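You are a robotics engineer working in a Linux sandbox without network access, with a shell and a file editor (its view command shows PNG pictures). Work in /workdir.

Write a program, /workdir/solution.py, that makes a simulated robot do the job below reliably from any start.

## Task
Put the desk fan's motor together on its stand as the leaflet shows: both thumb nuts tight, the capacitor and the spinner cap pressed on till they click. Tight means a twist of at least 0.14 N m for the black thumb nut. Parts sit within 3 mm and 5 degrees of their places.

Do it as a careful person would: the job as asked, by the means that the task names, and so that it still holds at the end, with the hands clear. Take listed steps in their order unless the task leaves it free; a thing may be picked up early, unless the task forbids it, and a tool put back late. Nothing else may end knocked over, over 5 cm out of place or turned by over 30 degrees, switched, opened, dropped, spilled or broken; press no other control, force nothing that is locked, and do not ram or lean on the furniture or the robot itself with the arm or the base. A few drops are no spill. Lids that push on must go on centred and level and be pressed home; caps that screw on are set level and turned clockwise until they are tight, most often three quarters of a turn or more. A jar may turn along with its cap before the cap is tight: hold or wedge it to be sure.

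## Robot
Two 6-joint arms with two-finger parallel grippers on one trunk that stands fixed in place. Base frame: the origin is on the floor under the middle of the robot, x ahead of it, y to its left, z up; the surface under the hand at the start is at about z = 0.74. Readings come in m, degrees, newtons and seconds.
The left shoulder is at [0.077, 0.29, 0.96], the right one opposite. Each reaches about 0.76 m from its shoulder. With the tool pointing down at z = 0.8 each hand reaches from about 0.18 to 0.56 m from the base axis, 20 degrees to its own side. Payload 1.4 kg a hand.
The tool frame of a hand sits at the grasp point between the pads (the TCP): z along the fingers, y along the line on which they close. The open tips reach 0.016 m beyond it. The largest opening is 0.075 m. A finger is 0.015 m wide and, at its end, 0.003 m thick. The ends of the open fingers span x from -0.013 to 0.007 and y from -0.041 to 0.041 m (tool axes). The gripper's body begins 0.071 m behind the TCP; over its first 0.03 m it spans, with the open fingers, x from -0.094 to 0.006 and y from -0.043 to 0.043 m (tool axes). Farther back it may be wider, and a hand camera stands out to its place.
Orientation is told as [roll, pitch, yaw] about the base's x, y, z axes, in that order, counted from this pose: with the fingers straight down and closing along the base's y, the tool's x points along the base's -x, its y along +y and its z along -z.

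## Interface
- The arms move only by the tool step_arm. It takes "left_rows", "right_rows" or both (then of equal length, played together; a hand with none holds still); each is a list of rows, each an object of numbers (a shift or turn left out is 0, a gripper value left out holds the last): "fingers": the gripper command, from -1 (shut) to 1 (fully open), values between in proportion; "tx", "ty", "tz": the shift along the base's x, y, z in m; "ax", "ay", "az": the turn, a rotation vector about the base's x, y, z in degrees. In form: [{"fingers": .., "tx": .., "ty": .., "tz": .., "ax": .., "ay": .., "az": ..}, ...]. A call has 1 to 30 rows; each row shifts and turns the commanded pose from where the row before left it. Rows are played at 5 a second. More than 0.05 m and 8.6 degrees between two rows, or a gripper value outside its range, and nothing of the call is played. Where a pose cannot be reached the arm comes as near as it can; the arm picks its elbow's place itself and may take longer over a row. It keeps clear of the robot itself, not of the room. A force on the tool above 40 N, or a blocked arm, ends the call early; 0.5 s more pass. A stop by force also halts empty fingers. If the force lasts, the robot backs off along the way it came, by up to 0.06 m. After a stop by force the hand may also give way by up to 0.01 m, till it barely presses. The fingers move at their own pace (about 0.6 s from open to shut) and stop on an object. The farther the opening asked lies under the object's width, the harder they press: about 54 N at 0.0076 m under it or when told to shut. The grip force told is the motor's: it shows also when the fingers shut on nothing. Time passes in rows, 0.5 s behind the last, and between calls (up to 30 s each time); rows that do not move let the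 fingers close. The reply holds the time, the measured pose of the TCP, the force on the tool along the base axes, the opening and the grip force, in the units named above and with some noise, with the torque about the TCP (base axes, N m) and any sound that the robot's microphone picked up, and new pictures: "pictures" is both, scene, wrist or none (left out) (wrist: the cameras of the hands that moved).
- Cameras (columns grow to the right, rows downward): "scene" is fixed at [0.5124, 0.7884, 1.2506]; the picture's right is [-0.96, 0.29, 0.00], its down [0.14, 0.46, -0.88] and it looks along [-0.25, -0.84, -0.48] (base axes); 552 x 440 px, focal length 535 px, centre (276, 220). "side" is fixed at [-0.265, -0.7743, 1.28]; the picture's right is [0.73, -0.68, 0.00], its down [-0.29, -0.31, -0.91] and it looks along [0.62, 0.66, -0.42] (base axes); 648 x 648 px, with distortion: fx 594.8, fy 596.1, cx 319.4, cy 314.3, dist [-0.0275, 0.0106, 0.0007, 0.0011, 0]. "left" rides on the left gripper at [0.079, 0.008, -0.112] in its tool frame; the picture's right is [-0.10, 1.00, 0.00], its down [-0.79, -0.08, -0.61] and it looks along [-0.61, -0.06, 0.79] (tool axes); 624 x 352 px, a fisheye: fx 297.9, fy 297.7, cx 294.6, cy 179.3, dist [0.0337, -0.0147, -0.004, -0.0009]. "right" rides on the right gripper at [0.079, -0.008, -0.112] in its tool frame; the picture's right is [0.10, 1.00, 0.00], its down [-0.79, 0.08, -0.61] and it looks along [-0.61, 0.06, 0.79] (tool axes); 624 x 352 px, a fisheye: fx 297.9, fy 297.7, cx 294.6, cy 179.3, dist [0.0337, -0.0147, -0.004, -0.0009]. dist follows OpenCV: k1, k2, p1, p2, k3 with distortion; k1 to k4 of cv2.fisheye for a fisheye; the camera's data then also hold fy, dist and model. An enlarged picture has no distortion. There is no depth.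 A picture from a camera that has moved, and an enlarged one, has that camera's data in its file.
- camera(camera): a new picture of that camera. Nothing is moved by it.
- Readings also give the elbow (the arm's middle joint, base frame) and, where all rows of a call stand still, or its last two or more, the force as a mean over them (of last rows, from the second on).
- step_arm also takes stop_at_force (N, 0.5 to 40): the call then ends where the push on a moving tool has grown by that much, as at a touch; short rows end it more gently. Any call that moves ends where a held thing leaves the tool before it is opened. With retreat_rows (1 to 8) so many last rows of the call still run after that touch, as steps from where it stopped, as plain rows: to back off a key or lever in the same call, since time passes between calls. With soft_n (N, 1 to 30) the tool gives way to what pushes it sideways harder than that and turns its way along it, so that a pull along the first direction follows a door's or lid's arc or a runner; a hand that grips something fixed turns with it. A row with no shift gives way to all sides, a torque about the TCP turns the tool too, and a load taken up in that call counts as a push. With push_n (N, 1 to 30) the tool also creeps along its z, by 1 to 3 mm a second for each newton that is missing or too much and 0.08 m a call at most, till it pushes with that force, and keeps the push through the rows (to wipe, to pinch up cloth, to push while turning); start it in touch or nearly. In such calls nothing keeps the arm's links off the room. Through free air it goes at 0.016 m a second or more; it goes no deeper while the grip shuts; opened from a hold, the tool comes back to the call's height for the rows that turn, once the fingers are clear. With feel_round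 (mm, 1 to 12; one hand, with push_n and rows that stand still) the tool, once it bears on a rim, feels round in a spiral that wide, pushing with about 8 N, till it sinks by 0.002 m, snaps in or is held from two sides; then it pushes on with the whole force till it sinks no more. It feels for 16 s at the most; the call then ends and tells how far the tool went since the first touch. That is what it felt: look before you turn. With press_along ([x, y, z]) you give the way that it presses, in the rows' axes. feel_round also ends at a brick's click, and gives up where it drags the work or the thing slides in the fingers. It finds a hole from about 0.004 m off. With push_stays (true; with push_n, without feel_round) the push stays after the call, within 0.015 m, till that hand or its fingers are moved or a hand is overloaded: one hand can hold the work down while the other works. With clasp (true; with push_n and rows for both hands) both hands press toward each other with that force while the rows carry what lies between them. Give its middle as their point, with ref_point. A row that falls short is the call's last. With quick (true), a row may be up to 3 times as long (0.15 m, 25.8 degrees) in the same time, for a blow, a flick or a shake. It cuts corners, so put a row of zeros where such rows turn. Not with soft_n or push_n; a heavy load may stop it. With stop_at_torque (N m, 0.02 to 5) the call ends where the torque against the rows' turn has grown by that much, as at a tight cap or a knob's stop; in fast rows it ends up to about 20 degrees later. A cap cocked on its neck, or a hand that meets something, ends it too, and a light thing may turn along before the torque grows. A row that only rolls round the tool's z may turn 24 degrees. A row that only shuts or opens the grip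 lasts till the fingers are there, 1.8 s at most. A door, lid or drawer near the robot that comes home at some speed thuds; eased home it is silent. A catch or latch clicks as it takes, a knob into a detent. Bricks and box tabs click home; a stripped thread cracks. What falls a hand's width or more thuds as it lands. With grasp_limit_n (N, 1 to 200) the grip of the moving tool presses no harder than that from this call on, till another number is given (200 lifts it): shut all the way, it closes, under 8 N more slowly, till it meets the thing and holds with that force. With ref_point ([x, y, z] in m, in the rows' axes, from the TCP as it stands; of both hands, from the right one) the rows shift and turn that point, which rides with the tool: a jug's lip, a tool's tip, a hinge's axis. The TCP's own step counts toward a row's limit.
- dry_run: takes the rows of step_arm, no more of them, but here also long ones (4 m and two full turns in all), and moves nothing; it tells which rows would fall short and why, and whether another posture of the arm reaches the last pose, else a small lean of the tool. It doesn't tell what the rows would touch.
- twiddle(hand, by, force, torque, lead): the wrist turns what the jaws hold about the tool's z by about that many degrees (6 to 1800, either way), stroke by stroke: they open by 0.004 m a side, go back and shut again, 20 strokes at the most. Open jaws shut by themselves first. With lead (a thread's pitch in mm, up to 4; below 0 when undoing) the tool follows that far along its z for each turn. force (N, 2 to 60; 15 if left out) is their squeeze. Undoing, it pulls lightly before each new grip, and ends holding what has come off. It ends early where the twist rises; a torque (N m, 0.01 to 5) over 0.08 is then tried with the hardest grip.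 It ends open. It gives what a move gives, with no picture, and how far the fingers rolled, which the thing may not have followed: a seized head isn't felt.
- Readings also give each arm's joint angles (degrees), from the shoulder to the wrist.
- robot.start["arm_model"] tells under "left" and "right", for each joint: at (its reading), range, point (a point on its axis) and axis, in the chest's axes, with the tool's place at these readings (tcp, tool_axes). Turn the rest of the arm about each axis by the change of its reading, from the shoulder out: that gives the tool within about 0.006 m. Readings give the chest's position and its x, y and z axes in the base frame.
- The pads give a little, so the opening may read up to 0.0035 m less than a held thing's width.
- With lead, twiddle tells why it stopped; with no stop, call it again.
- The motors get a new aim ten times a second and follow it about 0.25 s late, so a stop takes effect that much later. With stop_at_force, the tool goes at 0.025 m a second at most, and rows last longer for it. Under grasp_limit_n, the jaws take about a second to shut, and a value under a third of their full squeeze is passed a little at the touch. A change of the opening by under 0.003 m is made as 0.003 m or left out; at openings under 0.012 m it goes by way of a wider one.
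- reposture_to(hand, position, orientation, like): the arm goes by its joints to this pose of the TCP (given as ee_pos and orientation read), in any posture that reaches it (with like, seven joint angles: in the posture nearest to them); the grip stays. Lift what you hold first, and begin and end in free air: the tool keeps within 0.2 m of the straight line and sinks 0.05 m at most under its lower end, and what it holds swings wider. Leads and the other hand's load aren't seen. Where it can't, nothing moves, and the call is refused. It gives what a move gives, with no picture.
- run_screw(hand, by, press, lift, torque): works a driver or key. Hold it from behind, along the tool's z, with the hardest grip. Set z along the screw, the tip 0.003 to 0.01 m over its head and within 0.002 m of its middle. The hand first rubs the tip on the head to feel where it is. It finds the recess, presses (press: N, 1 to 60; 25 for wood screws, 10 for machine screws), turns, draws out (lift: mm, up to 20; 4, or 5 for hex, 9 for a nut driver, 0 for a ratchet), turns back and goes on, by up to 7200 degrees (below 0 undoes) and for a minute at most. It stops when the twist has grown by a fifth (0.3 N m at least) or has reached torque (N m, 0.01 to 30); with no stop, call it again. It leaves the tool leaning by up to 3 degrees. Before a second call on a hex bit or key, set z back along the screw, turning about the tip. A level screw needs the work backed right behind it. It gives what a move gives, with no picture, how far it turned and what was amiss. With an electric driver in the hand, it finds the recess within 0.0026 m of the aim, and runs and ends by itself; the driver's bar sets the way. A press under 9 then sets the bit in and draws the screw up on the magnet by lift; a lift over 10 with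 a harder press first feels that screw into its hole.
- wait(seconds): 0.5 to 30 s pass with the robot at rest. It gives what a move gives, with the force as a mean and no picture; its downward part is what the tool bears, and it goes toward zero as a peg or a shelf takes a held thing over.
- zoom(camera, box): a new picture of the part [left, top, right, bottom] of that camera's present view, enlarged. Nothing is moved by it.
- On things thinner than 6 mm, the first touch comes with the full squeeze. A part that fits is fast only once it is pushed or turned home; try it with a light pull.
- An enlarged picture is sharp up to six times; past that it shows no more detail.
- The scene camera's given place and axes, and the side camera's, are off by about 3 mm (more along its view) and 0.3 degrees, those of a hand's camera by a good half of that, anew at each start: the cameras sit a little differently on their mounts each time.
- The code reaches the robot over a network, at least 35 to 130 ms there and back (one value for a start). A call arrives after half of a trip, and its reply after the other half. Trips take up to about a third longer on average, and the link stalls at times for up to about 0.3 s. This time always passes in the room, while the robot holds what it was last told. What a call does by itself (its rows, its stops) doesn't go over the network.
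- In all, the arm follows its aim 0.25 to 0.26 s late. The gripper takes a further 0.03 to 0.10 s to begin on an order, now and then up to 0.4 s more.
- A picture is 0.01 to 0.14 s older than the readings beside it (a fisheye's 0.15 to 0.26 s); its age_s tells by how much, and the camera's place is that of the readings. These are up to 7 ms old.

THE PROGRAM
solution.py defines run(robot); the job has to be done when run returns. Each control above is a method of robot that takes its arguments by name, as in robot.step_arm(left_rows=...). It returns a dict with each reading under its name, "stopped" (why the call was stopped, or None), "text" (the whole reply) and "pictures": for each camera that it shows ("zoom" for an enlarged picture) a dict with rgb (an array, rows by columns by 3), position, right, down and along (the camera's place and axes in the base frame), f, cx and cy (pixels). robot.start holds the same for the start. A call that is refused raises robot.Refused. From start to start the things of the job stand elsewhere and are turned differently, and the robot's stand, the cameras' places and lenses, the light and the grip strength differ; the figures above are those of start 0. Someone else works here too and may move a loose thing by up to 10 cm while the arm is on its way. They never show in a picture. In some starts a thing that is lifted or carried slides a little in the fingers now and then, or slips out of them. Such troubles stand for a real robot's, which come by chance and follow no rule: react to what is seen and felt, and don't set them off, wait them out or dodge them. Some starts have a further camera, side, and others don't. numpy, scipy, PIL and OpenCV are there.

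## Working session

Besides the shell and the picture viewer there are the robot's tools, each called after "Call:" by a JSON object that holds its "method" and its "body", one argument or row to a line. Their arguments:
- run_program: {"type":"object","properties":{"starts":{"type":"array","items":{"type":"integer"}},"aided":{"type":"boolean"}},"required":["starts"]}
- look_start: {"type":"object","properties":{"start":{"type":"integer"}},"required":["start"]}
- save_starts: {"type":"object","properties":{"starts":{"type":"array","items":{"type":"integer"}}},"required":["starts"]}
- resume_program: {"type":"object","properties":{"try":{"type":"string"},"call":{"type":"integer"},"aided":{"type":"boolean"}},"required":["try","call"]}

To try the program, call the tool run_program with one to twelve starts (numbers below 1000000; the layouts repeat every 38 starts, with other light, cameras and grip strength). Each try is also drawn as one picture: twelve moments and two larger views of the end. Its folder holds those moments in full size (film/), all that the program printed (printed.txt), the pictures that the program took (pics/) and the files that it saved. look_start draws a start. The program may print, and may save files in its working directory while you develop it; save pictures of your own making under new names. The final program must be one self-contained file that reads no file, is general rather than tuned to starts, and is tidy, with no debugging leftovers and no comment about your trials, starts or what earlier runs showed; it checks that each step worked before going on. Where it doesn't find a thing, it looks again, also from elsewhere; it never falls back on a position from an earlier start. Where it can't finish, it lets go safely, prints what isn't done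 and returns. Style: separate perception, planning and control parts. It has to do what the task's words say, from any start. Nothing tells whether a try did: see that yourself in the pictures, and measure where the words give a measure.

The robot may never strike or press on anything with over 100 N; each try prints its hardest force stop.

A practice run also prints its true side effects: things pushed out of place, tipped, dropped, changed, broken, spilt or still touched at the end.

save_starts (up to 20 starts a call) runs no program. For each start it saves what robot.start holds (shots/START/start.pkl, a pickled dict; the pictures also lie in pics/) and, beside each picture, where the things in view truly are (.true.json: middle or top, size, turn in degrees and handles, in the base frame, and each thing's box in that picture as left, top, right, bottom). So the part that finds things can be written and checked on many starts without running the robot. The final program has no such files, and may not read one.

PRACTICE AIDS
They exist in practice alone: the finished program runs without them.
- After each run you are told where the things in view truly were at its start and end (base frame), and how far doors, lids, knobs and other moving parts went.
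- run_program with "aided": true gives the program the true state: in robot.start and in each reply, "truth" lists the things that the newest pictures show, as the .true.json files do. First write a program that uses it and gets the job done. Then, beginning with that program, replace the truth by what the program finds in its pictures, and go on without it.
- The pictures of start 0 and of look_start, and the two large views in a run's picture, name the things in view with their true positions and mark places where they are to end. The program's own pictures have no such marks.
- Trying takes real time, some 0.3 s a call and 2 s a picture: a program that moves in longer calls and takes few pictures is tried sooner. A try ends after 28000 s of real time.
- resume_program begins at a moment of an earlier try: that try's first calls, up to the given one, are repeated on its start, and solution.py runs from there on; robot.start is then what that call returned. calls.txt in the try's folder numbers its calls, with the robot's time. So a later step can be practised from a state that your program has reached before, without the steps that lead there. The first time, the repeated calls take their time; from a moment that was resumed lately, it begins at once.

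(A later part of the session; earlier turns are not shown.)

```bash
cd /workdir; cat src/20_fit.py src/30_kin.py src/35_world.py
```

```text
# ======================================================================================
# Perception
# ======================================================================================

class Picture:
    """A picture with its lens and the pose of its camera (x right, y down, z ahead)."""

    def __init__(self, data):
        self.rgb = data.get("rgb")
        axes = np.array([data["right"], data["down"], data["along"]], float).T
        self.pose = pose(data["position"], Rotation.from_matrix(axes).as_matrix())
        self.focal = np.array([data["f"], data.get("fy", data["f"])], float)
        self.centre = np.array([data["cx"], data["cy"]], float) - 0.5
        self.fisheye = data.get("model") == "fisheye"
        self.dist = np.array(data.get("dist", np.zeros(5)), float)
        self.size = np.array(self.rgb.shape[1::-1])
        self.blockers = []
        self._gradients = {}

    @property
    def eye(self):
        return self.pose[:3, 3]

    def _bend(self, r):
        """Distance from the picture's centre, in focal lengths, of a ray r = tan(angle) off the axis."""
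        k = self.dist
        if self.fisheye:
            a = np.arctan(r)
            return a * (1 + k[0] * a ** 2 + k[1] * a ** 4 + k[2] * a ** 6 + k[3] * a ** 8)
        return r * (1 + k[0] * r ** 2 + k[1] * r ** 4)

    def project(self, points):
        local = (np.atleast_2d(points) - self.eye) @ self.pose[:3, :3]
        flat = local[:, :2] / np.maximum(local[:, 2:], 1e-4)
        r = np.maximum(np.linalg.norm(flat, axis=1, keepdims=True), 1e-9)
        return self.centre + self.focal * flat * self._bend(r) / r

    def rays(self, pixels):
        flat = (np.atleast_2d(pixels) - self.centre) / self.focal
        bent = np.maximum(np.linalg.norm(flat, axis=1, keepdims=True), 1e-9)
        table = np.tan(np.linspace(0, 1.4, 4000))
        r = np.interp(bent, self._bend(table), table)
        return unit(np.c_[flat * r / bent, np.ones(len(flat))]) @ self.pose[:3, :3].T

    def at_height(self, pixels, z):
        """Where the rays through these pixels meet the level z."""
        rays = self.rays(pixels)
        return self.eye + rays * (z - self.eye[2]) / np.minimum(rays[:, 2:], -0.02)

    def contains(self, pixels, margin=2):
        return np.all((pixels >= margin) & (pixels <= self.size - 1 - margin), axis=1)

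    def pixels_per_metre(self, point):
        across = unit(np.cross(point - self.eye, self.pose[:3, 1]))
        return float(np.linalg.norm(np.diff(self.project([point, point + MM * across]), axis=0)) / MM)

    def hidden(self, points, others=()):
        """Whether the hands or the other things, as (shape, pose), hide these points."""
        result = np.zeros(len(points), bool)
        for shape, T in list(self.blockers) + list(others):
            back = inverse(T)
            result |= shape.blocks(carry(back, points), carry(back, self.eye))
        return result

    def gradients(self, blur=1.0):
        """Products of the colour gradients (xx, xy, yy), in units of the picture's grain."""
        if blur not in self._gradients:
            image = cv2.GaussianBlur(np.sqrt(self.rgb.astype(np.float32) + 12), (0, 0), blur)
            gx = cv2.Scharr(image, cv2.CV_32F, 1, 0, scale=1 / 32)
            gy = cv2.Scharr(image, cv2.CV_32F, 0, 1, scale=1 / 32)
            tensor = np.dstack([(gx * gx).sum(2), (gx * gy).sum(2), (gy * gy).sum(2)])
            grain = max(np.percentile(tensor[::3, ::3, 0] + tensor[::3, ::3, 2], 35), (0.025 / blur) ** 2)
            self._gradients[blur] = (tensor / grain).astype(np.float32)
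        return self._gradients[blur]


def edge_strength(tensor, normals):
    """From 0 to 1: how clearly the picture has an edge across these normals. Also the plain gradient."""
    nx, ny = normals[..., 0], normals[..., 1]
    across = np.maximum(tensor[..., 0] * nx * nx + 2 * tensor[..., 1] * nx * ny + tensor[..., 2] * ny * ny, 1e-9)
    aligned = across / (tensor[..., 0] + tensor[..., 2] + 1e-6)
    return across / (across + 12.0) * np.clip((aligned - 0.7) / 0.2, 0, 1), np.sqrt(across)


class Outline:
    """The edges of a shape at a pose as they would show in a picture."""

    def __init__(self, picture, shape, T, others=(), most=700):
        index = shape.edges_seen_from(carry(inverse(T), picture.eye))
        pixels = picture.project(carry(T, shape.points[index]))
        whole = shape.lengths[index].sum()
        index = index[picture.contains(pixels, 3)]
        index = index[~picture.hidden(carry(T, shape.points[index]), others)]
        self.share = shape.lengths[index].sum() / max(whole, 1e-9)
        self.index = index[::1 + len(index) // most]
        self.picture, self.shape = picture, shape
        self.place(T)

    def place(self, T):
        self.points = carry(T, self.shape.points[self.index])
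        self.pixels = self.picture.project(self.points)
        tangents = self.shape.tangents[self.index] @ T[:3, :3].T
        along = self.picture.project(self.points + 1e-4 * tangents) - self.pixels
        self.normals = unit(along[:, ::-1] * (1, -1))
        self.weights = np.linalg.norm(along, axis=1) / 1e-4 * self.shape.lengths[self.index]

    def slopes(self):
        """How far each edge point moves across its edge, in pixels for a metre along each axis."""
        moved = [self.picture.project(self.points + 1e-4 * axis) - self.pixels for axis in np.eye(3)]
        return np.einsum("kij,ij->ik", np.array(moved), self.normals) / 1e-4

    def matches(self, reach, blur=1.0):
        """Offsets and strengths of the picture's edges along each normal, within reach pixels."""
        steps = np.arange(-np.ceil(reach) - 1, np.ceil(reach) + 1.1, max(0.5, blur / 2))
        grid = (self.pixels[:, None] + steps[None, :, None] * self.normals[:, None]).astype(np.float32)
        tensor = cv2.remap(self.picture.gradients(blur), grid[..., 0], grid[..., 1], cv2.INTER_LINEAR)
        strength, size = edge_strength(tensor, self.normals[:, None])
        before, here, after = size[:, :-2], size[:, 1:-1], size[:, 2:]
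        peak = (here > before) & (here >= after)
        finer = 0.5 * (before - after) / np.minimum(before - 2 * here + after, -1e-9)
        strength = np.where(peak, strength[:, 1:-1] * (here / (size.max(1, keepdims=True) + 1e-9)) ** 0.3, 0)
        offsets = steps[1:-1] + np.where(peak, finer, 0) * (steps[1] - steps[0])
        best = np.argsort(-strength, axis=1)[:, :4]
        return np.take_along_axis(offsets, best, 1), np.take_along_axis(strength, best, 1)

    def support(self, tolerance=1.2):
        """For each edge point, from 0 to 1: how well the picture bears it out."""
        offsets, strength = self.matches(3 * tolerance)
        return (strength * np.exp(-0.5 * (offsets / tolerance) ** 2)).max(1)


class Fit:
    """A pose found in pictures, how well its edges are borne out (score, 0 to 1), the share of them
    that is in view, and the information matrix of its twist."""

    def __init__(self, T, score=0.0, share=0.0, information=None):
        self.pose, self.score, self.share = T, score, share
        self.information = np.zeros((6, 6)) if information is None else information


def fit_edges(pictures, shape, T, reach, belief=None, others=()):
    """Moves the shape from the pose T, which is up to reach (m) off, onto the edges in the pictures.

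    belief is (pose, information matrix): what is known of the pose without the pictures.
    """
    believed, firmness = belief or (T, np.linalg.inv(doubt_of(0.03, 15)))
    scales = [picture.pixels_per_metre(T[:3, 3]) for picture in pictures]
    widths = [max(reach * max(scales) / 2, 1.5)]
    while widths[-1] > 0.9:
        widths.append(max(widths[-1] * 0.55, 0.8))
    outlines, information = [], np.zeros((6, 6))
    for stage, widest in enumerate(widths + [0.8]):
        if stage % 2 == 0 or stage == len(widths):
            outlines = [Outline(picture, shape, T, others) for picture in pictures]
        terms = []
        for outline, scale in zip(outlines, scales):
            if len(outline.index) < 8:
                continue
            width = max(widest * scale / max(scales), 0.8)
            outline.place(T)
            slopes = outline.slopes()
            jacobian = np.c_[slopes, np.cross(outline.points - T[:3, 3], slopes)]
            terms.append((jacobian, outline.weights, width, *outline.matches(2.5 * width, 2.0 if width > 4 else 1.0)))
        if not terms:
            return Fit(T)
        twist, lead = np.zeros(6), twist_between(T, believed)
        for _ in range(8):
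            information, pull = np.zeros((6, 6)), firmness @ lead
            for jacobian, weights, width, offsets, strength in terms:
                odds = strength * np.exp(-0.5 * ((offsets - (jacobian @ twist)[:, None]) / width) ** 2)
                odds *= (weights / (12 * width ** 2) / (odds.sum(1) + 0.15))[:, None]
                information += jacobian.T @ (jacobian * odds.sum(1)[:, None])
                pull += jacobian.T @ (odds * offsets).sum(1)
            twist = np.linalg.solve(information + firmness, pull)
        T = nudged(T, twist)
    outlines = [outline for outline in outlines if len(outline.index) >= 8]
    for outline in outlines:
        outline.place(T)
    score = np.average(np.concatenate([outline.support() for outline in outlines]),
                       weights=np.concatenate([outline.weights for outline in outlines]))
    return Fit(T, float(score), max(outline.share for outline in outlines), information)


def slide_outlines(picture, shape, guesses, reach, others=(), keep=4, grain=0.5 * MM):
    """Slides the outline of each guess over the picture by up to reach (m); gives the best poses."""
    scale = picture.pixels_per_metre(guesses[0][:3, 3])
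    cell = max(2, int(round(grain * scale)))
    span = int(np.ceil(reach * scale / cell))
    tensor = picture.gradients(1.0 if cell < 4 else 2.0)
    maps = []
    for angle in np.arange(12) * np.pi / 12:
        strength, size = edge_strength(tensor, np.array([np.cos(angle), np.sin(angle)], np.float32))
        strength = cv2.dilate(strength * size / (size + 4), np.ones((cell + 1, cell + 1), np.uint8))
        strength = cv2.GaussianBlur(strength[cell // 2::cell, cell // 2::cell], (0, 0), 0.7)
        maps.append(np.pad(strength - 0.6 * cv2.blur(strength, (11, 11)), span + 1))
    found = []
    for T in guesses:
        outline = Outline(picture, shape, T, others, most=260)
        if len(outline.index) < 12:
            continue
        bins = np.round(np.arctan2(outline.normals[:, 1], outline.normals[:, 0]) * 12 / np.pi).astype(int) % 12
        total = np.zeros((2 * span + 1, 2 * span + 1), np.float32)
        for (u, v), k, weight in zip((outline.pixels // cell).astype(int) + 1, bins, outline.weights):
            total += np.float32(weight) * maps[k][v:v + 2 * span + 1, u:u + 2 * span + 1]
        v, u = np.unravel_index(total.argmax(), total.shape)
        old, new = picture.rays(picture.project(T[:3, 3]) + [(0, 0), ((u - span) * cell, (v - span) * cell)])
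        moved = pose(picture.eye + new * np.linalg.norm(T[:3, 3] - picture.eye), swing(old, new) @ T[:3, :3])
        found.append((total.max() / outline.weights.sum() * outline.share ** 0.3, moved))
    return [T for _, T in sorted(found, key=lambda item: -item[0])[:keep]]


# ======================================================================================
# Arm model
# ======================================================================================

TOOL_DOWN = np.diag([-1.0, 1.0, -1.0])


def tool_rotation(yaw, lean=0.0):
    """The tool's axes with the fingers down and leaning away from the camera, then turned by yaw."""
    return turns(UP, np.radians(yaw)) @ turns([0, -1.0, 0], np.radians(lean)) @ TOOL_DOWN


class Chain:
    """The arm as its motors know it: a turning base, three parallel joints and a wrist of two.

    Joint angles are in radians; all methods take one of a kind or a stack.
    """

    def __init__(self, model, chest):
        real = [k for k, axis in enumerate(model["axis"]) if np.linalg.norm(axis) > 0.5]
        self.real = real
        self.at = np.radians(model["at"])[real]
        self.limits = np.radians(model["range"])[real]
        self.points = np.array(model["point"])[real] + chest
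        self.axes = unit(np.array(model["axis"])[real])
        self.tool = pose(np.array(model["tcp"]) + chest,
                         Rotation.from_matrix(np.array(model["tool_axes"]).T).as_matrix())
        self.outward = np.cross(self.axes[1], UP)
        wrist = self.points[4] + self.axes[4] * ((self.points[5] - self.points[4]) @ self.axes[4])
        self.wrist = carry(inverse(self.tool), wrist)
        plane = (np.vstack([self.points[1:4], wrist]) - self.points[0]) @ (self.outward + 1j * UP)
        self.shoulder, self.links = plane[0], np.diff(plane)

    def frames(self, q):
        """The tool's pose, and a point on each joint's axis and its direction."""
        q = np.asarray(q, float)
        T, points, axes = np.broadcast_to(np.eye(4), q.shape[:-1] + (4, 4)), [], []
        for k, (point, axis) in enumerate(zip(self.points, self.axes)):
            points.append(carry(T, point))
            axes.append(T[..., :3, :3] @ axis)
            rotation = turns(axis, q[..., k] - self.at[k])
            T = T @ pose(point - rotation @ point, rotation)
        return T @ self.tool, np.stack(points, -2), np.stack(axes, -2)

    def forward(self, q):
        return self.frames(q)[0]

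    def solve(self, T):
        """Joint angles for a tool pose, elbow up, whatever the limits; nan beyond the arm's length."""
        def angle(a, b, axis):
            return np.arctan2(np.cross(a, b) @ axis, np.sum(a * b, -1) - (a @ axis) * (b @ axis))

        pitch, side, roll = self.axes[3:]
        wrist = carry(T, self.wrist) - self.points[0]
        base = angle(self.outward, wrist, self.axes[0])
        rest = turns(self.axes[0], -base) @ T[..., :3, :3] @ self.tool[:3, :3].T
        pointing = rest @ roll
        level = np.cross(side, pitch) * np.sign(np.cross(side, pitch) @ roll)
        aside = (np.arcsin(np.clip(pointing @ pitch, -1, 1)) * np.sign(np.cross(side, level) @ pitch)
                 - angle(level, roll, side))
        bow = angle(turns(side, aside) @ roll, pointing, pitch)
        spin = angle(side, turns(side, -aside) @ turns(pitch, -bow) @ rest @ side, roll)
        upper, fore, hand = self.links
        span = np.hypot(wrist[..., 0], wrist[..., 1]) + 1j * wrist[..., 2] - self.shoulder - hand * np.exp(-1j * bow)
        cosine = (abs(span) ** 2 + abs(upper) ** 2 - abs(fore) ** 2) / (2 * abs(span) * abs(upper))
        raised = abs(upper) * np.exp(1j * (np.angle(span) + np.arccos(np.where(np.abs(cosine) < 1, cosine, np.nan))))
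        with np.errstate(invalid="ignore"):
            first, second = -np.angle(raised / upper), -np.angle((span - raised) / fore)
        q = self.at + np.stack([base, first, second - first, bow - second, aside, spin], -1)
        middle = self.limits.mean(1)
        return middle + wrap(q - middle, 2 * np.pi)

    def elbow_room(self, q):
        """How far the hand is from the robot's shelf, from the arm's foot and from the upper arm."""
        T, points, _ = self.frames(q)
        balls = carry(T, [(0.074, 0, -0.131), (-0.028, 0, -0.06), (-0.06, 0, -0.08)])
        shelf = np.linalg.norm(balls - np.clip(balls, (-0.1, -0.42, 0.81), (0.15, 0.42, 0.86)), axis=-1)
        foot = distance_to_line(balls, self.points[0] - 0.04 * UP, self.points[0] + 0.045 * UP) - 0.022
        upper = distance_to_line(balls, points[..., 1:2, :], points[..., 2:3, :]) - 0.031
        return (np.minimum(shelf, np.minimum(foot, upper)) - (0.039, 0.08, 0.08)).min(-1)

    def slack(self, q):
        """How far, in degrees, the posture is from a joint's limit, the stretched elbow and the robot itself."""
        stretched = self.at[2] + np.angle(self.links[1] / self.links[0])
        margins = np.minimum(q - self.limits[:, 0], self.limits[:, 1] - q).min(-1)
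        margins = np.degrees(np.minimum(margins, (q[..., 2] - stretched) / 2 - 0.1))
        return np.nan_to_num(np.minimum(margins, self.elbow_room(q) / (2 * MM) - 2), nan=-90.0)

    def loads(self, q):
        """The torques of the arm's own weight on its joints (N m)."""
        T, points, axes = self.frames(q)
        centres = [(points[..., k, :] + points[..., k + 1, :]) / 2 for k in range(1, 5)] + [carry(T, (-0.035, 0, -0.1))]
        torques = np.zeros(np.shape(q))
        for last, (mass, centre) in enumerate(zip((1.3, 1.0, 0.45, 0.4, 0.75), centres), 2):
            moments = np.cross(centre[..., None, :] - points[..., :last, :], -9.81 * mass * UP)
            torques[..., :last] += np.sum(moments * axes[..., :last, :], -1)
        return torques


class TrueArm:
    """Where the tool really is for given joint readings.

    Its errors: the joints' zeros (6), their give under the arm's weight (4), the play in them, which
    changes as they move (6), the place of the base (6) and that of the tool on the wrist (6).
    The first joint bears no weight, so it trails its motor by its backlash either way.
    """

    ZERO, GIVE, PLAY, BASE, TOOL = slice(0, 6), slice(6, 10), slice(10, 16), slice(16, 22), slice(22, 28)
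    PLAY_SIZE = np.radians([0.06, 0.05, 0.05, 0.12, 0.12, 0.12])
    BACKLASH = np.radians(0.12)

    def __init__(self, chain):
        self.chain, self.trail = chain, 0.0
        self.errors = np.zeros(28)
        self.errors[self.GIVE] = np.radians([0.03, 0.03, 0.5, 0.4])
        self.doubt = np.r_[np.radians([1.5, 0.6, 1.0, 3.0, 1.3, 2.6, 0.05, 0.12, 0.45, 0.5]), self.PLAY_SIZE,
                           np.array([6, 4, 3]) * MM, np.radians([0.25, 0.35, 0.1]),
                           np.full(3, 0.6 * MM), np.radians([0.2] * 3)]

    def _bent(self, q):
        bend = self.errors[self.ZERO] + self.errors[self.PLAY]
        return bend + np.r_[0, self.errors[self.GIVE], 0] * self.chain.loads(q) - self.trail * np.eye(6)[0]

    def follow(self, motion):
        """Takes note of a motion of the joints."""
        self.trail = float(np.clip(self.trail + motion[0], -self.BACKLASH, self.BACKLASH))

    def _ends(self):
        foot = self.chain.points[0]
        return nudged(pose(foot), self.errors[self.BASE]) @ pose(-foot), nudged(np.eye(4), self.errors[self.TOOL])

    def forward(self, q):
        base, tool = self._ends()
        return base @ self.chain.forward(q + self._bent(q)) @ tool

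    def solve(self, T):
        """The joint readings at which the tool is really at T."""
        base, tool = self._ends()
        real = self.chain.solve(inverse(base) @ T @ inverse(tool))
        return real - self._bent(real - self._bent(real))

    def slopes(self, q, point):
        """The twist, at a point that rides with the tool, for a unit of each error."""
        T, points, axes = self.chain.frames(q + self._bent(q))
        joints = np.r_[np.cross(axes, point - points).T, axes.T]
        return np.c_[joints, (joints * self.chain.loads(q))[:, 1:5], joints, lever(point - points[0]),
                     lever(point - T[:3, 3]) @ both(T[:3, :3])]

# ======================================================================================
# What is believed of the room
# ======================================================================================

TABLE = 0.74
BOARD_TOP = TABLE + 8 * MM
KINDS = (STAND, SMALL_BOARD, LARGE_BOARD, BUSH, STATOR, ROTOR, COLLAR, SHELL, NUT, NUT, CAPACITOR, BLADE, CAP)
STATES = 2 * 28 + 6 * len(KINDS)


class Room:
    pose = np.eye(4)

    def slopes(self, point):
        return np.zeros((6, STATES))


ROOM = Room()


def read_pose(readings, side):
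    rotation = Rotation.from_euler("xyz", readings[side + "_orientation"], degrees=True).as_matrix()
    return pose(readings[side + "_ee_pos"], rotation @ TOOL_DOWN)


class Hand:
    """An arm's joint readings (q), its opening, its camera's place on it and what it holds."""

    def __init__(self, side, start, states):
        self.side, self.states = side, states
        self.chain = Chain(start["arm_model"][side], np.array(start["chest position"]))
        self.model = TrueArm(self.chain)
        self.base = self.chain.points[0]
        self.lens = Picture(start["pictures"][side])
        self.told_mount = inverse(read_pose(start, side)) @ self.lens.pose
        self.mount = self.told_mount
        self.q, self.gap = self.chain.solve(read_pose(start, side)), start[side + "_finger_gap"]
        self.q_when_seen = self.q
        self.load = None

    @property
    def pose(self):
        return self.model.forward(self.q)

    def bodies(self):
        T = self.pose
        return [(hand_shape(self.gap), T), (CAMERA_BODY, T)]

    def slopes(self, point):
        out = np.zeros((6, STATES))
        out[:, self.states] = self.model.slopes(self.q, point)
        return out

    def correct(self, step):
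        self.model.errors += step[self.states]


class Thing:
    """A thing of the job. Its pose is kept in the frame of its parent: the room, the stand or a hand."""

    def __init__(self, kind, states):
        self.kind, self.shape, self.states = kind, kind.shape, states
        self.parent, self.local = ROOM, None

    @property
    def found(self):
        return self.local is not None

    @property
    def pose(self):
        return self.parent.pose @ self.local

    @property
    def centre(self):
        return carry(self.pose, self.shape.centre)

    def slopes(self, point):
        out = self.parent.slopes(point)
        out[:, self.states] = lever(point - self.pose[:3, 3]) @ both(self.parent.pose[:3, :3])
        return out

    def correct(self, step):
        if self.found:
            self.local = nudged(self.local, step[self.states])


class World:
    """A Kalman filter over the errors of both arms and the poses of the things."""

    def __init__(self, start):
        self.hands = [Hand(side, start, slice(28 * k, 28 * k + 28)) for k, side in enumerate(("left", "right"))]
        self.things = [Thing(kind, slice(56 + 6 * k, 62 + 6 * k)) for k, kind in enumerate(KINDS)]
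        self.stand, self.boards, self.parts = self.things[0], self.things[1:3], self.things[3:]
        self.fixtures = [(ROBOT_SHELF, np.eye(4))]
        self.covariance = np.diag(np.r_[np.tile(self.hands[0].model.doubt, 2), np.zeros(STATES - 56)] ** 2)

    def of_kind(self, kind):
        return [thing for thing in self.things if thing.kind is kind]

    def bodies(self, *left_out):
        return [(thing.shape, thing.pose) for thing in self.things if thing.found and thing not in left_out]

    def place(self, thing, parent, T, doubt):
        """Starts afresh with the thing at T on its parent; doubt is a covariance in the room's axes."""
        thing.parent, thing.local = parent, inverse(parent.pose) @ T
        self.covariance[thing.states, :] = self.covariance[:, thing.states] = 0
        self.loosen(thing, doubt)

    def loosen(self, thing, doubt):
        axes = both(thing.parent.pose[:3, :3])
        self.covariance[thing.states, thing.states] += axes.T @ doubt @ axes

    def _slopes(self, thing, observer):
        point = thing.pose[:3, 3]
        return thing.slopes(point) - observer.slopes(point)

    def doubt(self, thing, observer):
        """Covariance of the thing's pose as it would show to the observer."""
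        slopes = self._slopes(thing, observer)
        return slopes @ self.covariance @ slopes.T

    def forget_play(self, hand):
        """The farther an arm has moved since its last picture, the less is known of the play in it."""
        kept = np.exp(-0.03 - np.abs(hand.q - hand.q_when_seen).sum() / np.radians(50))
        play = np.arange(STATES)[hand.states][TrueArm.PLAY]
        hand.model.errors[TrueArm.PLAY] *= kept
        self.covariance[play, :] *= kept
        self.covariance[:, play] *= kept
        self.covariance[play, play] += (1 - kept ** 2) * TrueArm.PLAY_SIZE ** 2
        hand.q_when_seen = hand.q

    def observe(self, thing, observer, T, information):
        """Takes in that the thing shows at T from where the observer is believed to be."""
        seen, axes = inverse(observer.pose) @ T, observer.pose[:3, :3]
        done = np.zeros(STATES)
        for _ in range(3):
            turned = both(observer.pose[:3, :3] @ axes.T)
            weight, slopes = turned @ information @ turned.T, self._slopes(thing, observer)
            shared = self.covariance @ slopes.T
            gain = shared @ np.linalg.solve(weight @ slopes @ shared + np.eye(6), weight)
            step = gain @ (twist_between(thing.pose, observer.pose @ seen) + slopes @ done) - done
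            for item in self.hands + self.things:
                item.correct(step)
            done += step
        self.covariance -= gain @ shared.T
        self.covariance = (self.covariance + self.covariance.T) / 2
```

```bash
cd /workdir; cat src/40_eyes.py src/50_plan.py
```

```text
# ======================================================================================
# Measuring things with the hand cameras
# ======================================================================================

GOOD_FIT = 0.5


def sober(fit, thing, eye):
    """The information in a fit, less what small faults of the shape and the lens take from it."""
    shape, T = thing.shape, fit.pose
    centre = carry(T, shape.centre)
    distance = np.linalg.norm(centre - eye)
    depth = distance * (0.001 + 0.08 * MM / shape.radius)
    floor = doubt_of((0.1 * MM, 0.1 * MM, depth), 0.06 + np.degrees(0.08 * MM / shape.radius),
                     frame=swing(UP, centre - eye))
    if thing.kind.fold == 0:
        floor += doubt_of(0, 0, 90, T[:3, :3])
    floor = lever(T[:3, 3] - centre) @ floor @ lever(T[:3, 3] - centre).T
    return np.linalg.solve(np.eye(6) + fit.information @ floor, fit.information)


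def reach_of(shape, T, doubt):
    """How far the shape's edges may lie from where they are expected."""
    moves = [lever(corner - T[:3, 3])[:3] for corner in carry(T, shape.hull[::max(1, len(shape.hull) // 12)])]
    return 2.5 * np.sqrt(max(np.linalg.eigvalsh(move @ doubt @ move.T)[-1] for move in moves))


def attitudes(kind):
    """Rotations that stand for all the ways in which a loose thing may lie."""
    def tilted(degrees, count):
        return [yawed(a) @ about((0, 1, 0), degrees) for a in np.linspace(0, 360, count, endpoint=False)]

    if kind.fold == 0:
        ways = tilted(0, 1) + tilted(25, 8) + tilted(65, 12) + tilted(90, 24)[:12 if kind.two_way else 24]
        return ways if kind.two_way else ways + tilted(115, 12) + tilted(155, 8) + tilted(180, 1)
    if kind.tumbles:
        faces = [about((0, 1, 0), a) for a in (0, 25, -25, 65, 90, 115)] + [about((1, 0, 0), 90)]
        faces += [about((1, 0, 0), a) @ face for a in (15, -15) for face in (faces[0], faces[4])]
        return [yawed(a) @ face for a in range(0, 180, 15) for face in faces]
    leans = [np.eye(3)] + [about(yawed(a)[0], 11) for a in range(0, 360, 72) if kind.seats]
    return [lean @ yawed(a) for a in np.arange(0, 360 / kind.fold, 10) for lean in leans]


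class Eyes:
    def __init__(self, robot, world):
        self.robot, self.world = robot, world
        self.random = np.random.default_rng(0)

    def adopt(self, hand, data):
        picture = Picture(data)
        picture.hand = hand
        hand.q = hand.chain.solve(picture.pose @ inverse(hand.told_mount))
        self.world.forget_play(hand)
        return self.aligned(picture)

    def aligned(self, picture):
        """Puts the picture's camera where it is now believed to be."""
        picture.pose = picture.hand.pose @ picture.hand.mount
        picture.blockers = [body for hand in self.world.hands for body in hand.bodies()[:1 + (hand is not picture.hand)]]
        return picture

    def wide(self, hand):
        return self.adopt(hand, self.robot.camera(camera=hand.side)["pictures"][hand.side])

    def zoom(self, hand, points, margin):
        """An enlarged picture of these points and the margin (m) around them; None if they are out of view."""
        lens = hand.lens
        lens.pose = hand.pose @ hand.mount
        pixels = lens.project(points)
        margin *= lens.pixels_per_metre(np.mean(points, axis=0))
        low, high = np.maximum(pixels.min(0) - margin, 0), np.minimum(pixels.max(0) + margin, lens.size)
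        if np.any(high - low < 8):
            return None
        half = np.minimum(np.maximum((high - low) / 2, 52), lens.size / 2)
        middle = np.clip((low + high) / 2, half, lens.size - half)
        corners = [int(round(value)) for value in np.r_[middle - half, middle + half]]
        return self.adopt(hand, self.robot.zoom(camera=hand.side, box=corners)["pictures"]["zoom"])

    def close_up(self, hand, thing):
        doubt = self.world.doubt(thing, hand)
        margin = reach_of(thing.shape, thing.pose, doubt) + 3 * MM
        return self.zoom(hand, carry(thing.pose, thing.shape.hull), margin)

    def match(self, picture, thing):
        """The best fit of a thing near where it is expected."""
        self.aligned(picture)
        shape, T, others = thing.shape, thing.pose, self.world.bodies(thing)
        doubt = self.world.doubt(thing, picture.hand)
        reach = reach_of(shape, T, doubt)
        belief = T, np.linalg.inv(4 * doubt + doubt_of(0.5 * MM, 0.5))
        starts = [T]
        if reach > 4 * MM:
            twists = self.random.multivariate_normal(np.zeros(6), doubt, int(min(reach / MM, 30)))
            guesses = [T] + [nudged(T, twist) for twist in twists]
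            starts += slide_outlines(picture, shape, guesses, reach, others, 3, max(0.5 * MM, shape.radius / 100))
        fits = [fit_edges([picture], shape, start, min(reach + 0.5 * MM, 4 * MM), belief, others) for start in starts]
        return max(fits, key=lambda fit: fit.score)

    def accept(self, picture, thing, fit):
        self.world.observe(thing, picture.hand, fit.pose, sober(fit, thing, picture.eye))

    def measure(self, hand, thing, picture=None):
        """Looks at a thing where it is expected and takes in what shows; tells whether it was there."""
        picture = picture or self.close_up(hand, thing)
        if picture is None:
            return False
        fit = self.match(picture, thing)
        if fit.score < GOOD_FIT or fit.share < 0.15:
            return False
        self.accept(picture, thing, fit)
        return True

    def calibrate(self, picture):
        """Finds the camera's true place on the hand from the open fingers in a wide picture."""
        hand = picture.hand
        picture.blockers = []
        belief = hand.pose, np.linalg.inv(doubt_of(2 * MM, 0.15))
        fit = fit_edges([picture], hand_shape(hand.gap), hand.pose, 5 * MM, belief)
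        if fit.score > GOOD_FIT:
            hand.mount = inverse(fit.pose) @ picture.pose
        return fit

    def identify(self, picture, thing, centre, reach):
        """Fits of a thing that lies any way up with its middle near centre, the best first."""
        self.aligned(picture)
        shape, others = thing.shape, self.world.bodies(thing)
        guesses = [pose(centre - rotation @ shape.centre, rotation) for rotation in attitudes(thing.kind)]
        starts = slide_outlines(picture, shape, guesses, reach, others, 8, max(0.5 * MM, shape.radius / 60))
        firmness = np.linalg.inv(doubt_of(5 * MM, 12, 20))
        fits = [fit_edges([picture], shape, T, max(2.5 * MM, shape.radius / 10), (T, firmness), others) for T in starts]
        return sorted(fits, key=lambda fit: -fit.score)
# ======================================================================================
# Planning
# ======================================================================================

PAD_SPOTS = ((1, 10, 0.0), (1, 7, 0.1), (1, 12.5, 0.4), (3.7, 13, 1.2), (-2.5, 13, 1.2))
WIDEST = 0.075
HIGHEST = 0.985
APPROACH = 30 * MM
TRAVEL_MARGIN = 20 * MM


def gaps(poses, bodies, obstacles, most):
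    """For each tool pose: how far, up to most, the bodies on the tool are from the table and the obstacles."""
    least = np.full(len(poses), most)
    for shape, local in bodies:
        T = poses @ local
        corners = carry(T, shape.hull)
        low, high = corners.min(1), corners.max(1)
        least = np.minimum(least, low[:, 2] - TABLE)
        for other, U, other_low, other_high in obstacles:
            near = np.flatnonzero(np.all((low < other_high + most) & (high > other_low - most), axis=1))
            relative = inverse(U) @ T[near]
            for solid, probes, X in ((other, shape.probes, relative), (shape, other.probes, inverse(relative))):
                if len(near):
                    distances = solid.distance(carry(X, probes).reshape(-1, 3), most)
                    least[near] = np.minimum(least[near], distances.reshape(len(near), -1).min(1))
    return least


def boxed(bodies):
    """Obstacles, each with the box around it."""
    return [(shape, T, carry(T, shape.hull).min(0), carry(T, shape.hull).max(0)) for shape, T in bodies]


def bare_hand(gap):
    return [(hand_shape(gap), np.eye(4)), (CAMERA_BODY, np.eye(4))]


def loaded_hand(hand, gap):
    return bare_hand(gap) + ([(hand.load.shape, hand.load.local)] if hand.load else [])


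def covers(body, point):
    """Whether the point lies within the box round a body, or just over it."""
    corners = carry(body[1], body[0].hull)
    return np.all(np.abs(point - np.clip(point, corners.min(0), corners.max(0))) < 3 * MM)


def backed_off(T, distance):
    return shifted(T, -distance * T[..., :3, 2])


def raised(T, heights):
    return shifted(T, np.multiply.outer(heights, UP))


def steepness(T):
    """Degrees between the fingers and straight down."""
    return np.degrees(np.arccos(np.clip(-T[..., 2, 2], -1, 1)))


@functools.lru_cache(maxsize=None)
def grasps_of(kind):
    """The tool's poses in a thing's frame that grip it, with their widths and how poor they are."""
    leans = np.arange(-180, 180, 5)
    ways = [(tool_rotation(a, leans), kind.widths[int(a % 180 == 0)], kind.holds, 0.0)
            for a in range(0, 360, 90 if kind.fold else 15)]
    if kind.tumbles:
        ways += [(about((1, 0, 0), a) @ tool_rotation(0, leans), kind.widths[2], kind.shape.centre[2:], 2.0)
                 for a in (90, -90)]
    holds, widths, costs = [], [], []
    for rotations, width, heights, way_cost in ways:
        for (rank, height), (x, z, spot_cost) in itertools.product(enumerate(heights), PAD_SPOTS):
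            holds.append(pose(height * UP - rotations @ np.array([x, 0, z]) * MM, rotations))
            widths.append(np.full(len(leans), width))
            costs.append(np.full(len(leans), way_cost + spot_cost + 0.3 * rank))
    holds, widths, costs = np.concatenate(holds), np.concatenate(widths), np.concatenate(costs)
    if kind.two_way:
        return np.concatenate([holds, kind.flip @ holds]), np.tile(widths, 2), np.tile(costs, 2)
    return holds, widths, costs


def levelled(thing):
    """The thing's pose; if it is round, spun so that its y is level."""
    T = thing.pose
    if thing.kind.fold:
        return T
    return pose(T[:3, 3], swing(UP, T[:3, 2]) @ yawed(heading(T[:3, 2])))


class Reach:
    """A pose of the tool, with the opening that the fingers have there when they don't grip."""

    def __init__(self, T, width, opening, cost):
        self.pose, self.width, self.opening, self.cost = T, width, opening, cost


class Planner:
    def __init__(self, world):
        self.world = world
        self.random = np.random.default_rng(0)

    def obstacles(self, *left_out):
        held = [hand.load for hand in self.world.hands]
        return boxed(self.world.bodies(*left_out, *held) + self.world.fixtures)

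    def strain(self, hand, poses):
        """The cost of tool poses for the arm: infinite out of reach."""
        q = hand.model.solve(poses)
        slack = hand.chain.slack(q)
        with np.errstate(invalid="ignore"):
            cost = (np.maximum(12 - slack, 0) / 5) ** 2 + (q[..., 5] / 2.5) ** 2
        return np.where(slack > 2.5, cost, np.inf)

    # ---- paths

    def _lifted(self, hand, q, height):
        """A posture with the tool turned as at q but at this height, as little nearer to the base as need be."""
        T = hand.model.forward(q)
        inward = unit((hand.base - T[:3, 3]) * (1, 1, 0))
        options = hand.model.solve(shifted(T, max(height - T[2, 3], 0) * UP + np.outer(np.arange(0, 0.2, 0.01), inward)))
        options = options[hand.chain.slack(options) > 3]
        return options[0] if len(options) else q

    def _detours(self, hand, start, goal):
        yield []
        for height in (0.83, 0.87, 0.91, 0.95):
            first, last = self._lifted(hand, start, height), self._lifted(hand, goal, height)
            yield [first, last]
            yield [first, np.r_[last[:5], first[5]], last]
            yield [first, np.r_[first[:5], last[5]], last]
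        for _ in range(40):
            height = self.random.uniform(0.85, 0.97)
            first, last = self._lifted(hand, start, height), self._lifted(hand, goal, height)
            between = (first + last) / 2 + self.random.normal(size=6) * np.radians([10, 15, 15, 20, 10, 40])
            if hand.chain.slack(between) > 3:
                yield [first, between, last]

    def route(self, hand, goal, gap):
        """Postures that lead clear of everything to the goal, and the room at each; None if there are none."""
        bodies = loaded_hand(hand, gap)
        obstacles = self.obstacles() + boxed([b for other in self.world.hands if other is not hand for b in other.bodies()])
        best, best_spare = None, -0.4 * TRAVEL_MARGIN
        for vias in self._detours(hand, hand.q, goal):
            stops = [hand.q] + vias + [goal]
            legs = [np.linspace(a, b, 2 + int(np.abs(b - a).max() / np.radians(2.5)))[1:] for a, b in zip(stops, stops[1:])]
            path = np.vstack([hand.q] + legs)
            slack = hand.chain.slack(path)
            if slack.min() < min(slack[0], slack[-1], 2) - 0.5:
                continue
            poses = hand.model.forward(path)
            room = gaps(poses, bodies, obstacles, 1.5 * TRAVEL_MARGIN)
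            tips = carry(poses, [(0, 0, 0), (0.05, 0, 0)])
            way = np.r_[0, np.cumsum(np.linalg.norm(np.diff(tips, axis=0), axis=2).max(1))]
            ends = np.minimum(room[[0, -1]], 0.6 * room[[0, -1]])
            needed = np.minimum(np.minimum(ends[0] + 0.15 * way, ends[1] + 0.15 * (way[-1] - way)), TRAVEL_MARGIN)
            spare = (room - needed).min()
            if spare >= -1e-6:
                return path, room
            if spare > best_spare and np.all(room > 0.5 * needed):
                best, best_spare = (path, room), spare
        return best

    # ---- views

    def view(self, hand, point, distance, shunned=(), facing=None):
        """A pose of the tool whose camera sees the point past the fingers, from about this distance, not along
        the shunned directions and, if facing is given, from that side or its opposite. None if there is none."""
        grid = np.meshgrid(np.arange(0, 360, 15), np.arange(-20, 41, 10), distance * np.array([0.85, 1, 1.2, 1.45]))
        yaws, leans, distances = (values.ravel() for values in grid)
        rotations = tool_rotation(yaws, leans)
        sights = rotations @ hand.mount[:3, :3] @ unit((0, -0.3, 1))
        eyes = point - sights * distances[:, None]
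        poses = pose(eyes - rotations @ hand.mount[:3, 3], rotations)
        costs = self.strain(hand, poses) + 6 * (1 + sights[:, 2]) + (4 * np.log(distances / distance)) ** 2
        costs += np.nan_to_num(np.abs(hand.model.solve(poses) - hand.q).max(1)) / 3
        for sight in shunned:
            costs += 8 * np.exp((sights @ sight - 1) / 0.06)
        if facing is not None:
            costs += 25 * np.maximum(0.55 - np.abs(sights @ facing), 0)
        costs[poses[:, 2, 3] > HIGHEST] = np.inf
        obstacles, others = self.obstacles(), [body for body in self.world.bodies() if not covers(body, point)]
        for k in np.argsort(costs)[:min(np.isfinite(costs).sum(), 150)]:
            hidden = any(shape.blocks(carry(inverse(T), [point]), carry(inverse(T), eyes[k]))[0] for shape, T in others)
            if not hidden and gaps(poses[k:k + 1], loaded_hand(hand, hand.gap), obstacles, 0.02)[0] > 0.015:
                return poses[k]
        return None

    # ---- grasps

    def picks(self, hand, thing, onward, wanted=6):
        """The best way to take the thing. onward(hold, width) is the cost of going on with it, or None."""
        T = levelled(thing)
        holds, widths, costs = grasps_of(thing.kind)
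        poses = T @ holds
        usable = np.flatnonzero((steepness(poses) < 56) & (np.abs(poses[:, 2, 1]) < 0.4))
        holds, widths, poses = holds[usable], widths[usable], poses[usable]
        costs = costs[usable] + (steepness(poses) / 25) ** 2 + (poses[:, 2, 1] / 0.2) ** 2
        costs += np.maximum(self.strain(hand, poses), 0.5 * self.strain(hand, backed_off(poses, APPROACH)))
        obstacles, itself = self.obstacles(thing), boxed([(thing.shape, thing.pose)])
        known, best, tried = {}, None, 0
        for k in np.argsort(costs)[:np.isfinite(costs).sum()]:
            if best and (costs[k] > best.cost or tried >= wanted):
                break
            if carry(poses[k], hand_shape(widths[k]).hull)[:, 2].min() < TABLE + 1.5 * MM:
                continue
            load = inverse(holds[k])
            key = (load[:3, 0 if thing.kind.fold else 2:] * (1000, 1000, 1e4, 1e4)[0 if thing.kind.fold else 2:]).round()
            key = tuple(key.ravel() + 0.0)
            if key in known and known[key] is None:
                continue
            for extra in (12 * MM, 7 * MM):
                opening = min(widths[k] + extra, WIDEST)
                way = backed_off(poses[k], np.array([[0], [0.3], [1]]) * APPROACH)
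                room = gaps(way[:1], bare_hand(opening), obstacles, 6 * MM).min()
                if room > 1.5 * MM:
                    break
            if room < 1.5 * MM:
                continue
            if key not in known:
                known[key] = onward(load, widths[k])
            if known[key] is None:
                continue
            room = min(room, gaps(way, bare_hand(opening), obstacles + itself, 6 * MM).min())
            if room < 1.5 * MM:
                continue
            tried += 1
            cost = costs[k] + known[key].cost + 3 * (1 - room / (6 * MM)) ** 2 + (extra < 12 * MM)
            if best is None or cost < best.cost:
                best = Reach(poses[k], widths[k], opening, cost)
        return best

    def _best_release(self, hand, poses, costs, heights, width, obstacles, load=()):
        """Of these tool poses, reached from above over these heights, the best to let go at."""
        costs = costs + (steepness(poses) / 25) ** 2
        costs = costs + np.max([self.strain(hand, raised(poses, height)) for height in heights], axis=0)
        opening, best = min(width + 6 * MM, WIDEST), None
        for k in np.argsort(costs)[:min(np.isfinite(costs).sum(), 40)]:
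            if best and costs[k] > best.cost:
                break
            room = gaps(poses[k:k + 1], bare_hand(opening), obstacles, 6 * MM).min()
            if room > 1.2 * MM:
                room = min(room, gaps(raised(poses[k], heights), bare_hand(opening), obstacles, 6 * MM).min())
                room = min(room, gaps(raised(poses[k], heights[1:]), load, obstacles, 6 * MM).min())
            cost = costs[k] + 3 * (1 - room / (6 * MM)) ** 2
            if room > 1.2 * MM and (best is None or cost < best.cost):
                best = Reach(poses[k], width, opening, cost)
        return best

    def seating(self, hand, thing, seat, load, width, steepest=40, short=0.0):
        """The best tool pose that puts a thing, held at load in the tool's frame, on its seat."""
        poses = self.world.stand.pose @ seat @ thing.kind.alike @ inverse(load)
        poses = poses[steepness(poses) < steepest]
        heights = np.linspace(short, thing.kind.mouth + 12 * MM, 4)
        if len(poses) == 0:
            return None
        best = self._best_release(hand, raised(poses, short), np.zeros(len(poses)), heights - short, width,
                                  self.obstacles(thing))
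        return best and Reach(raised(best.pose, -short), width, best.opening, best.cost)
```

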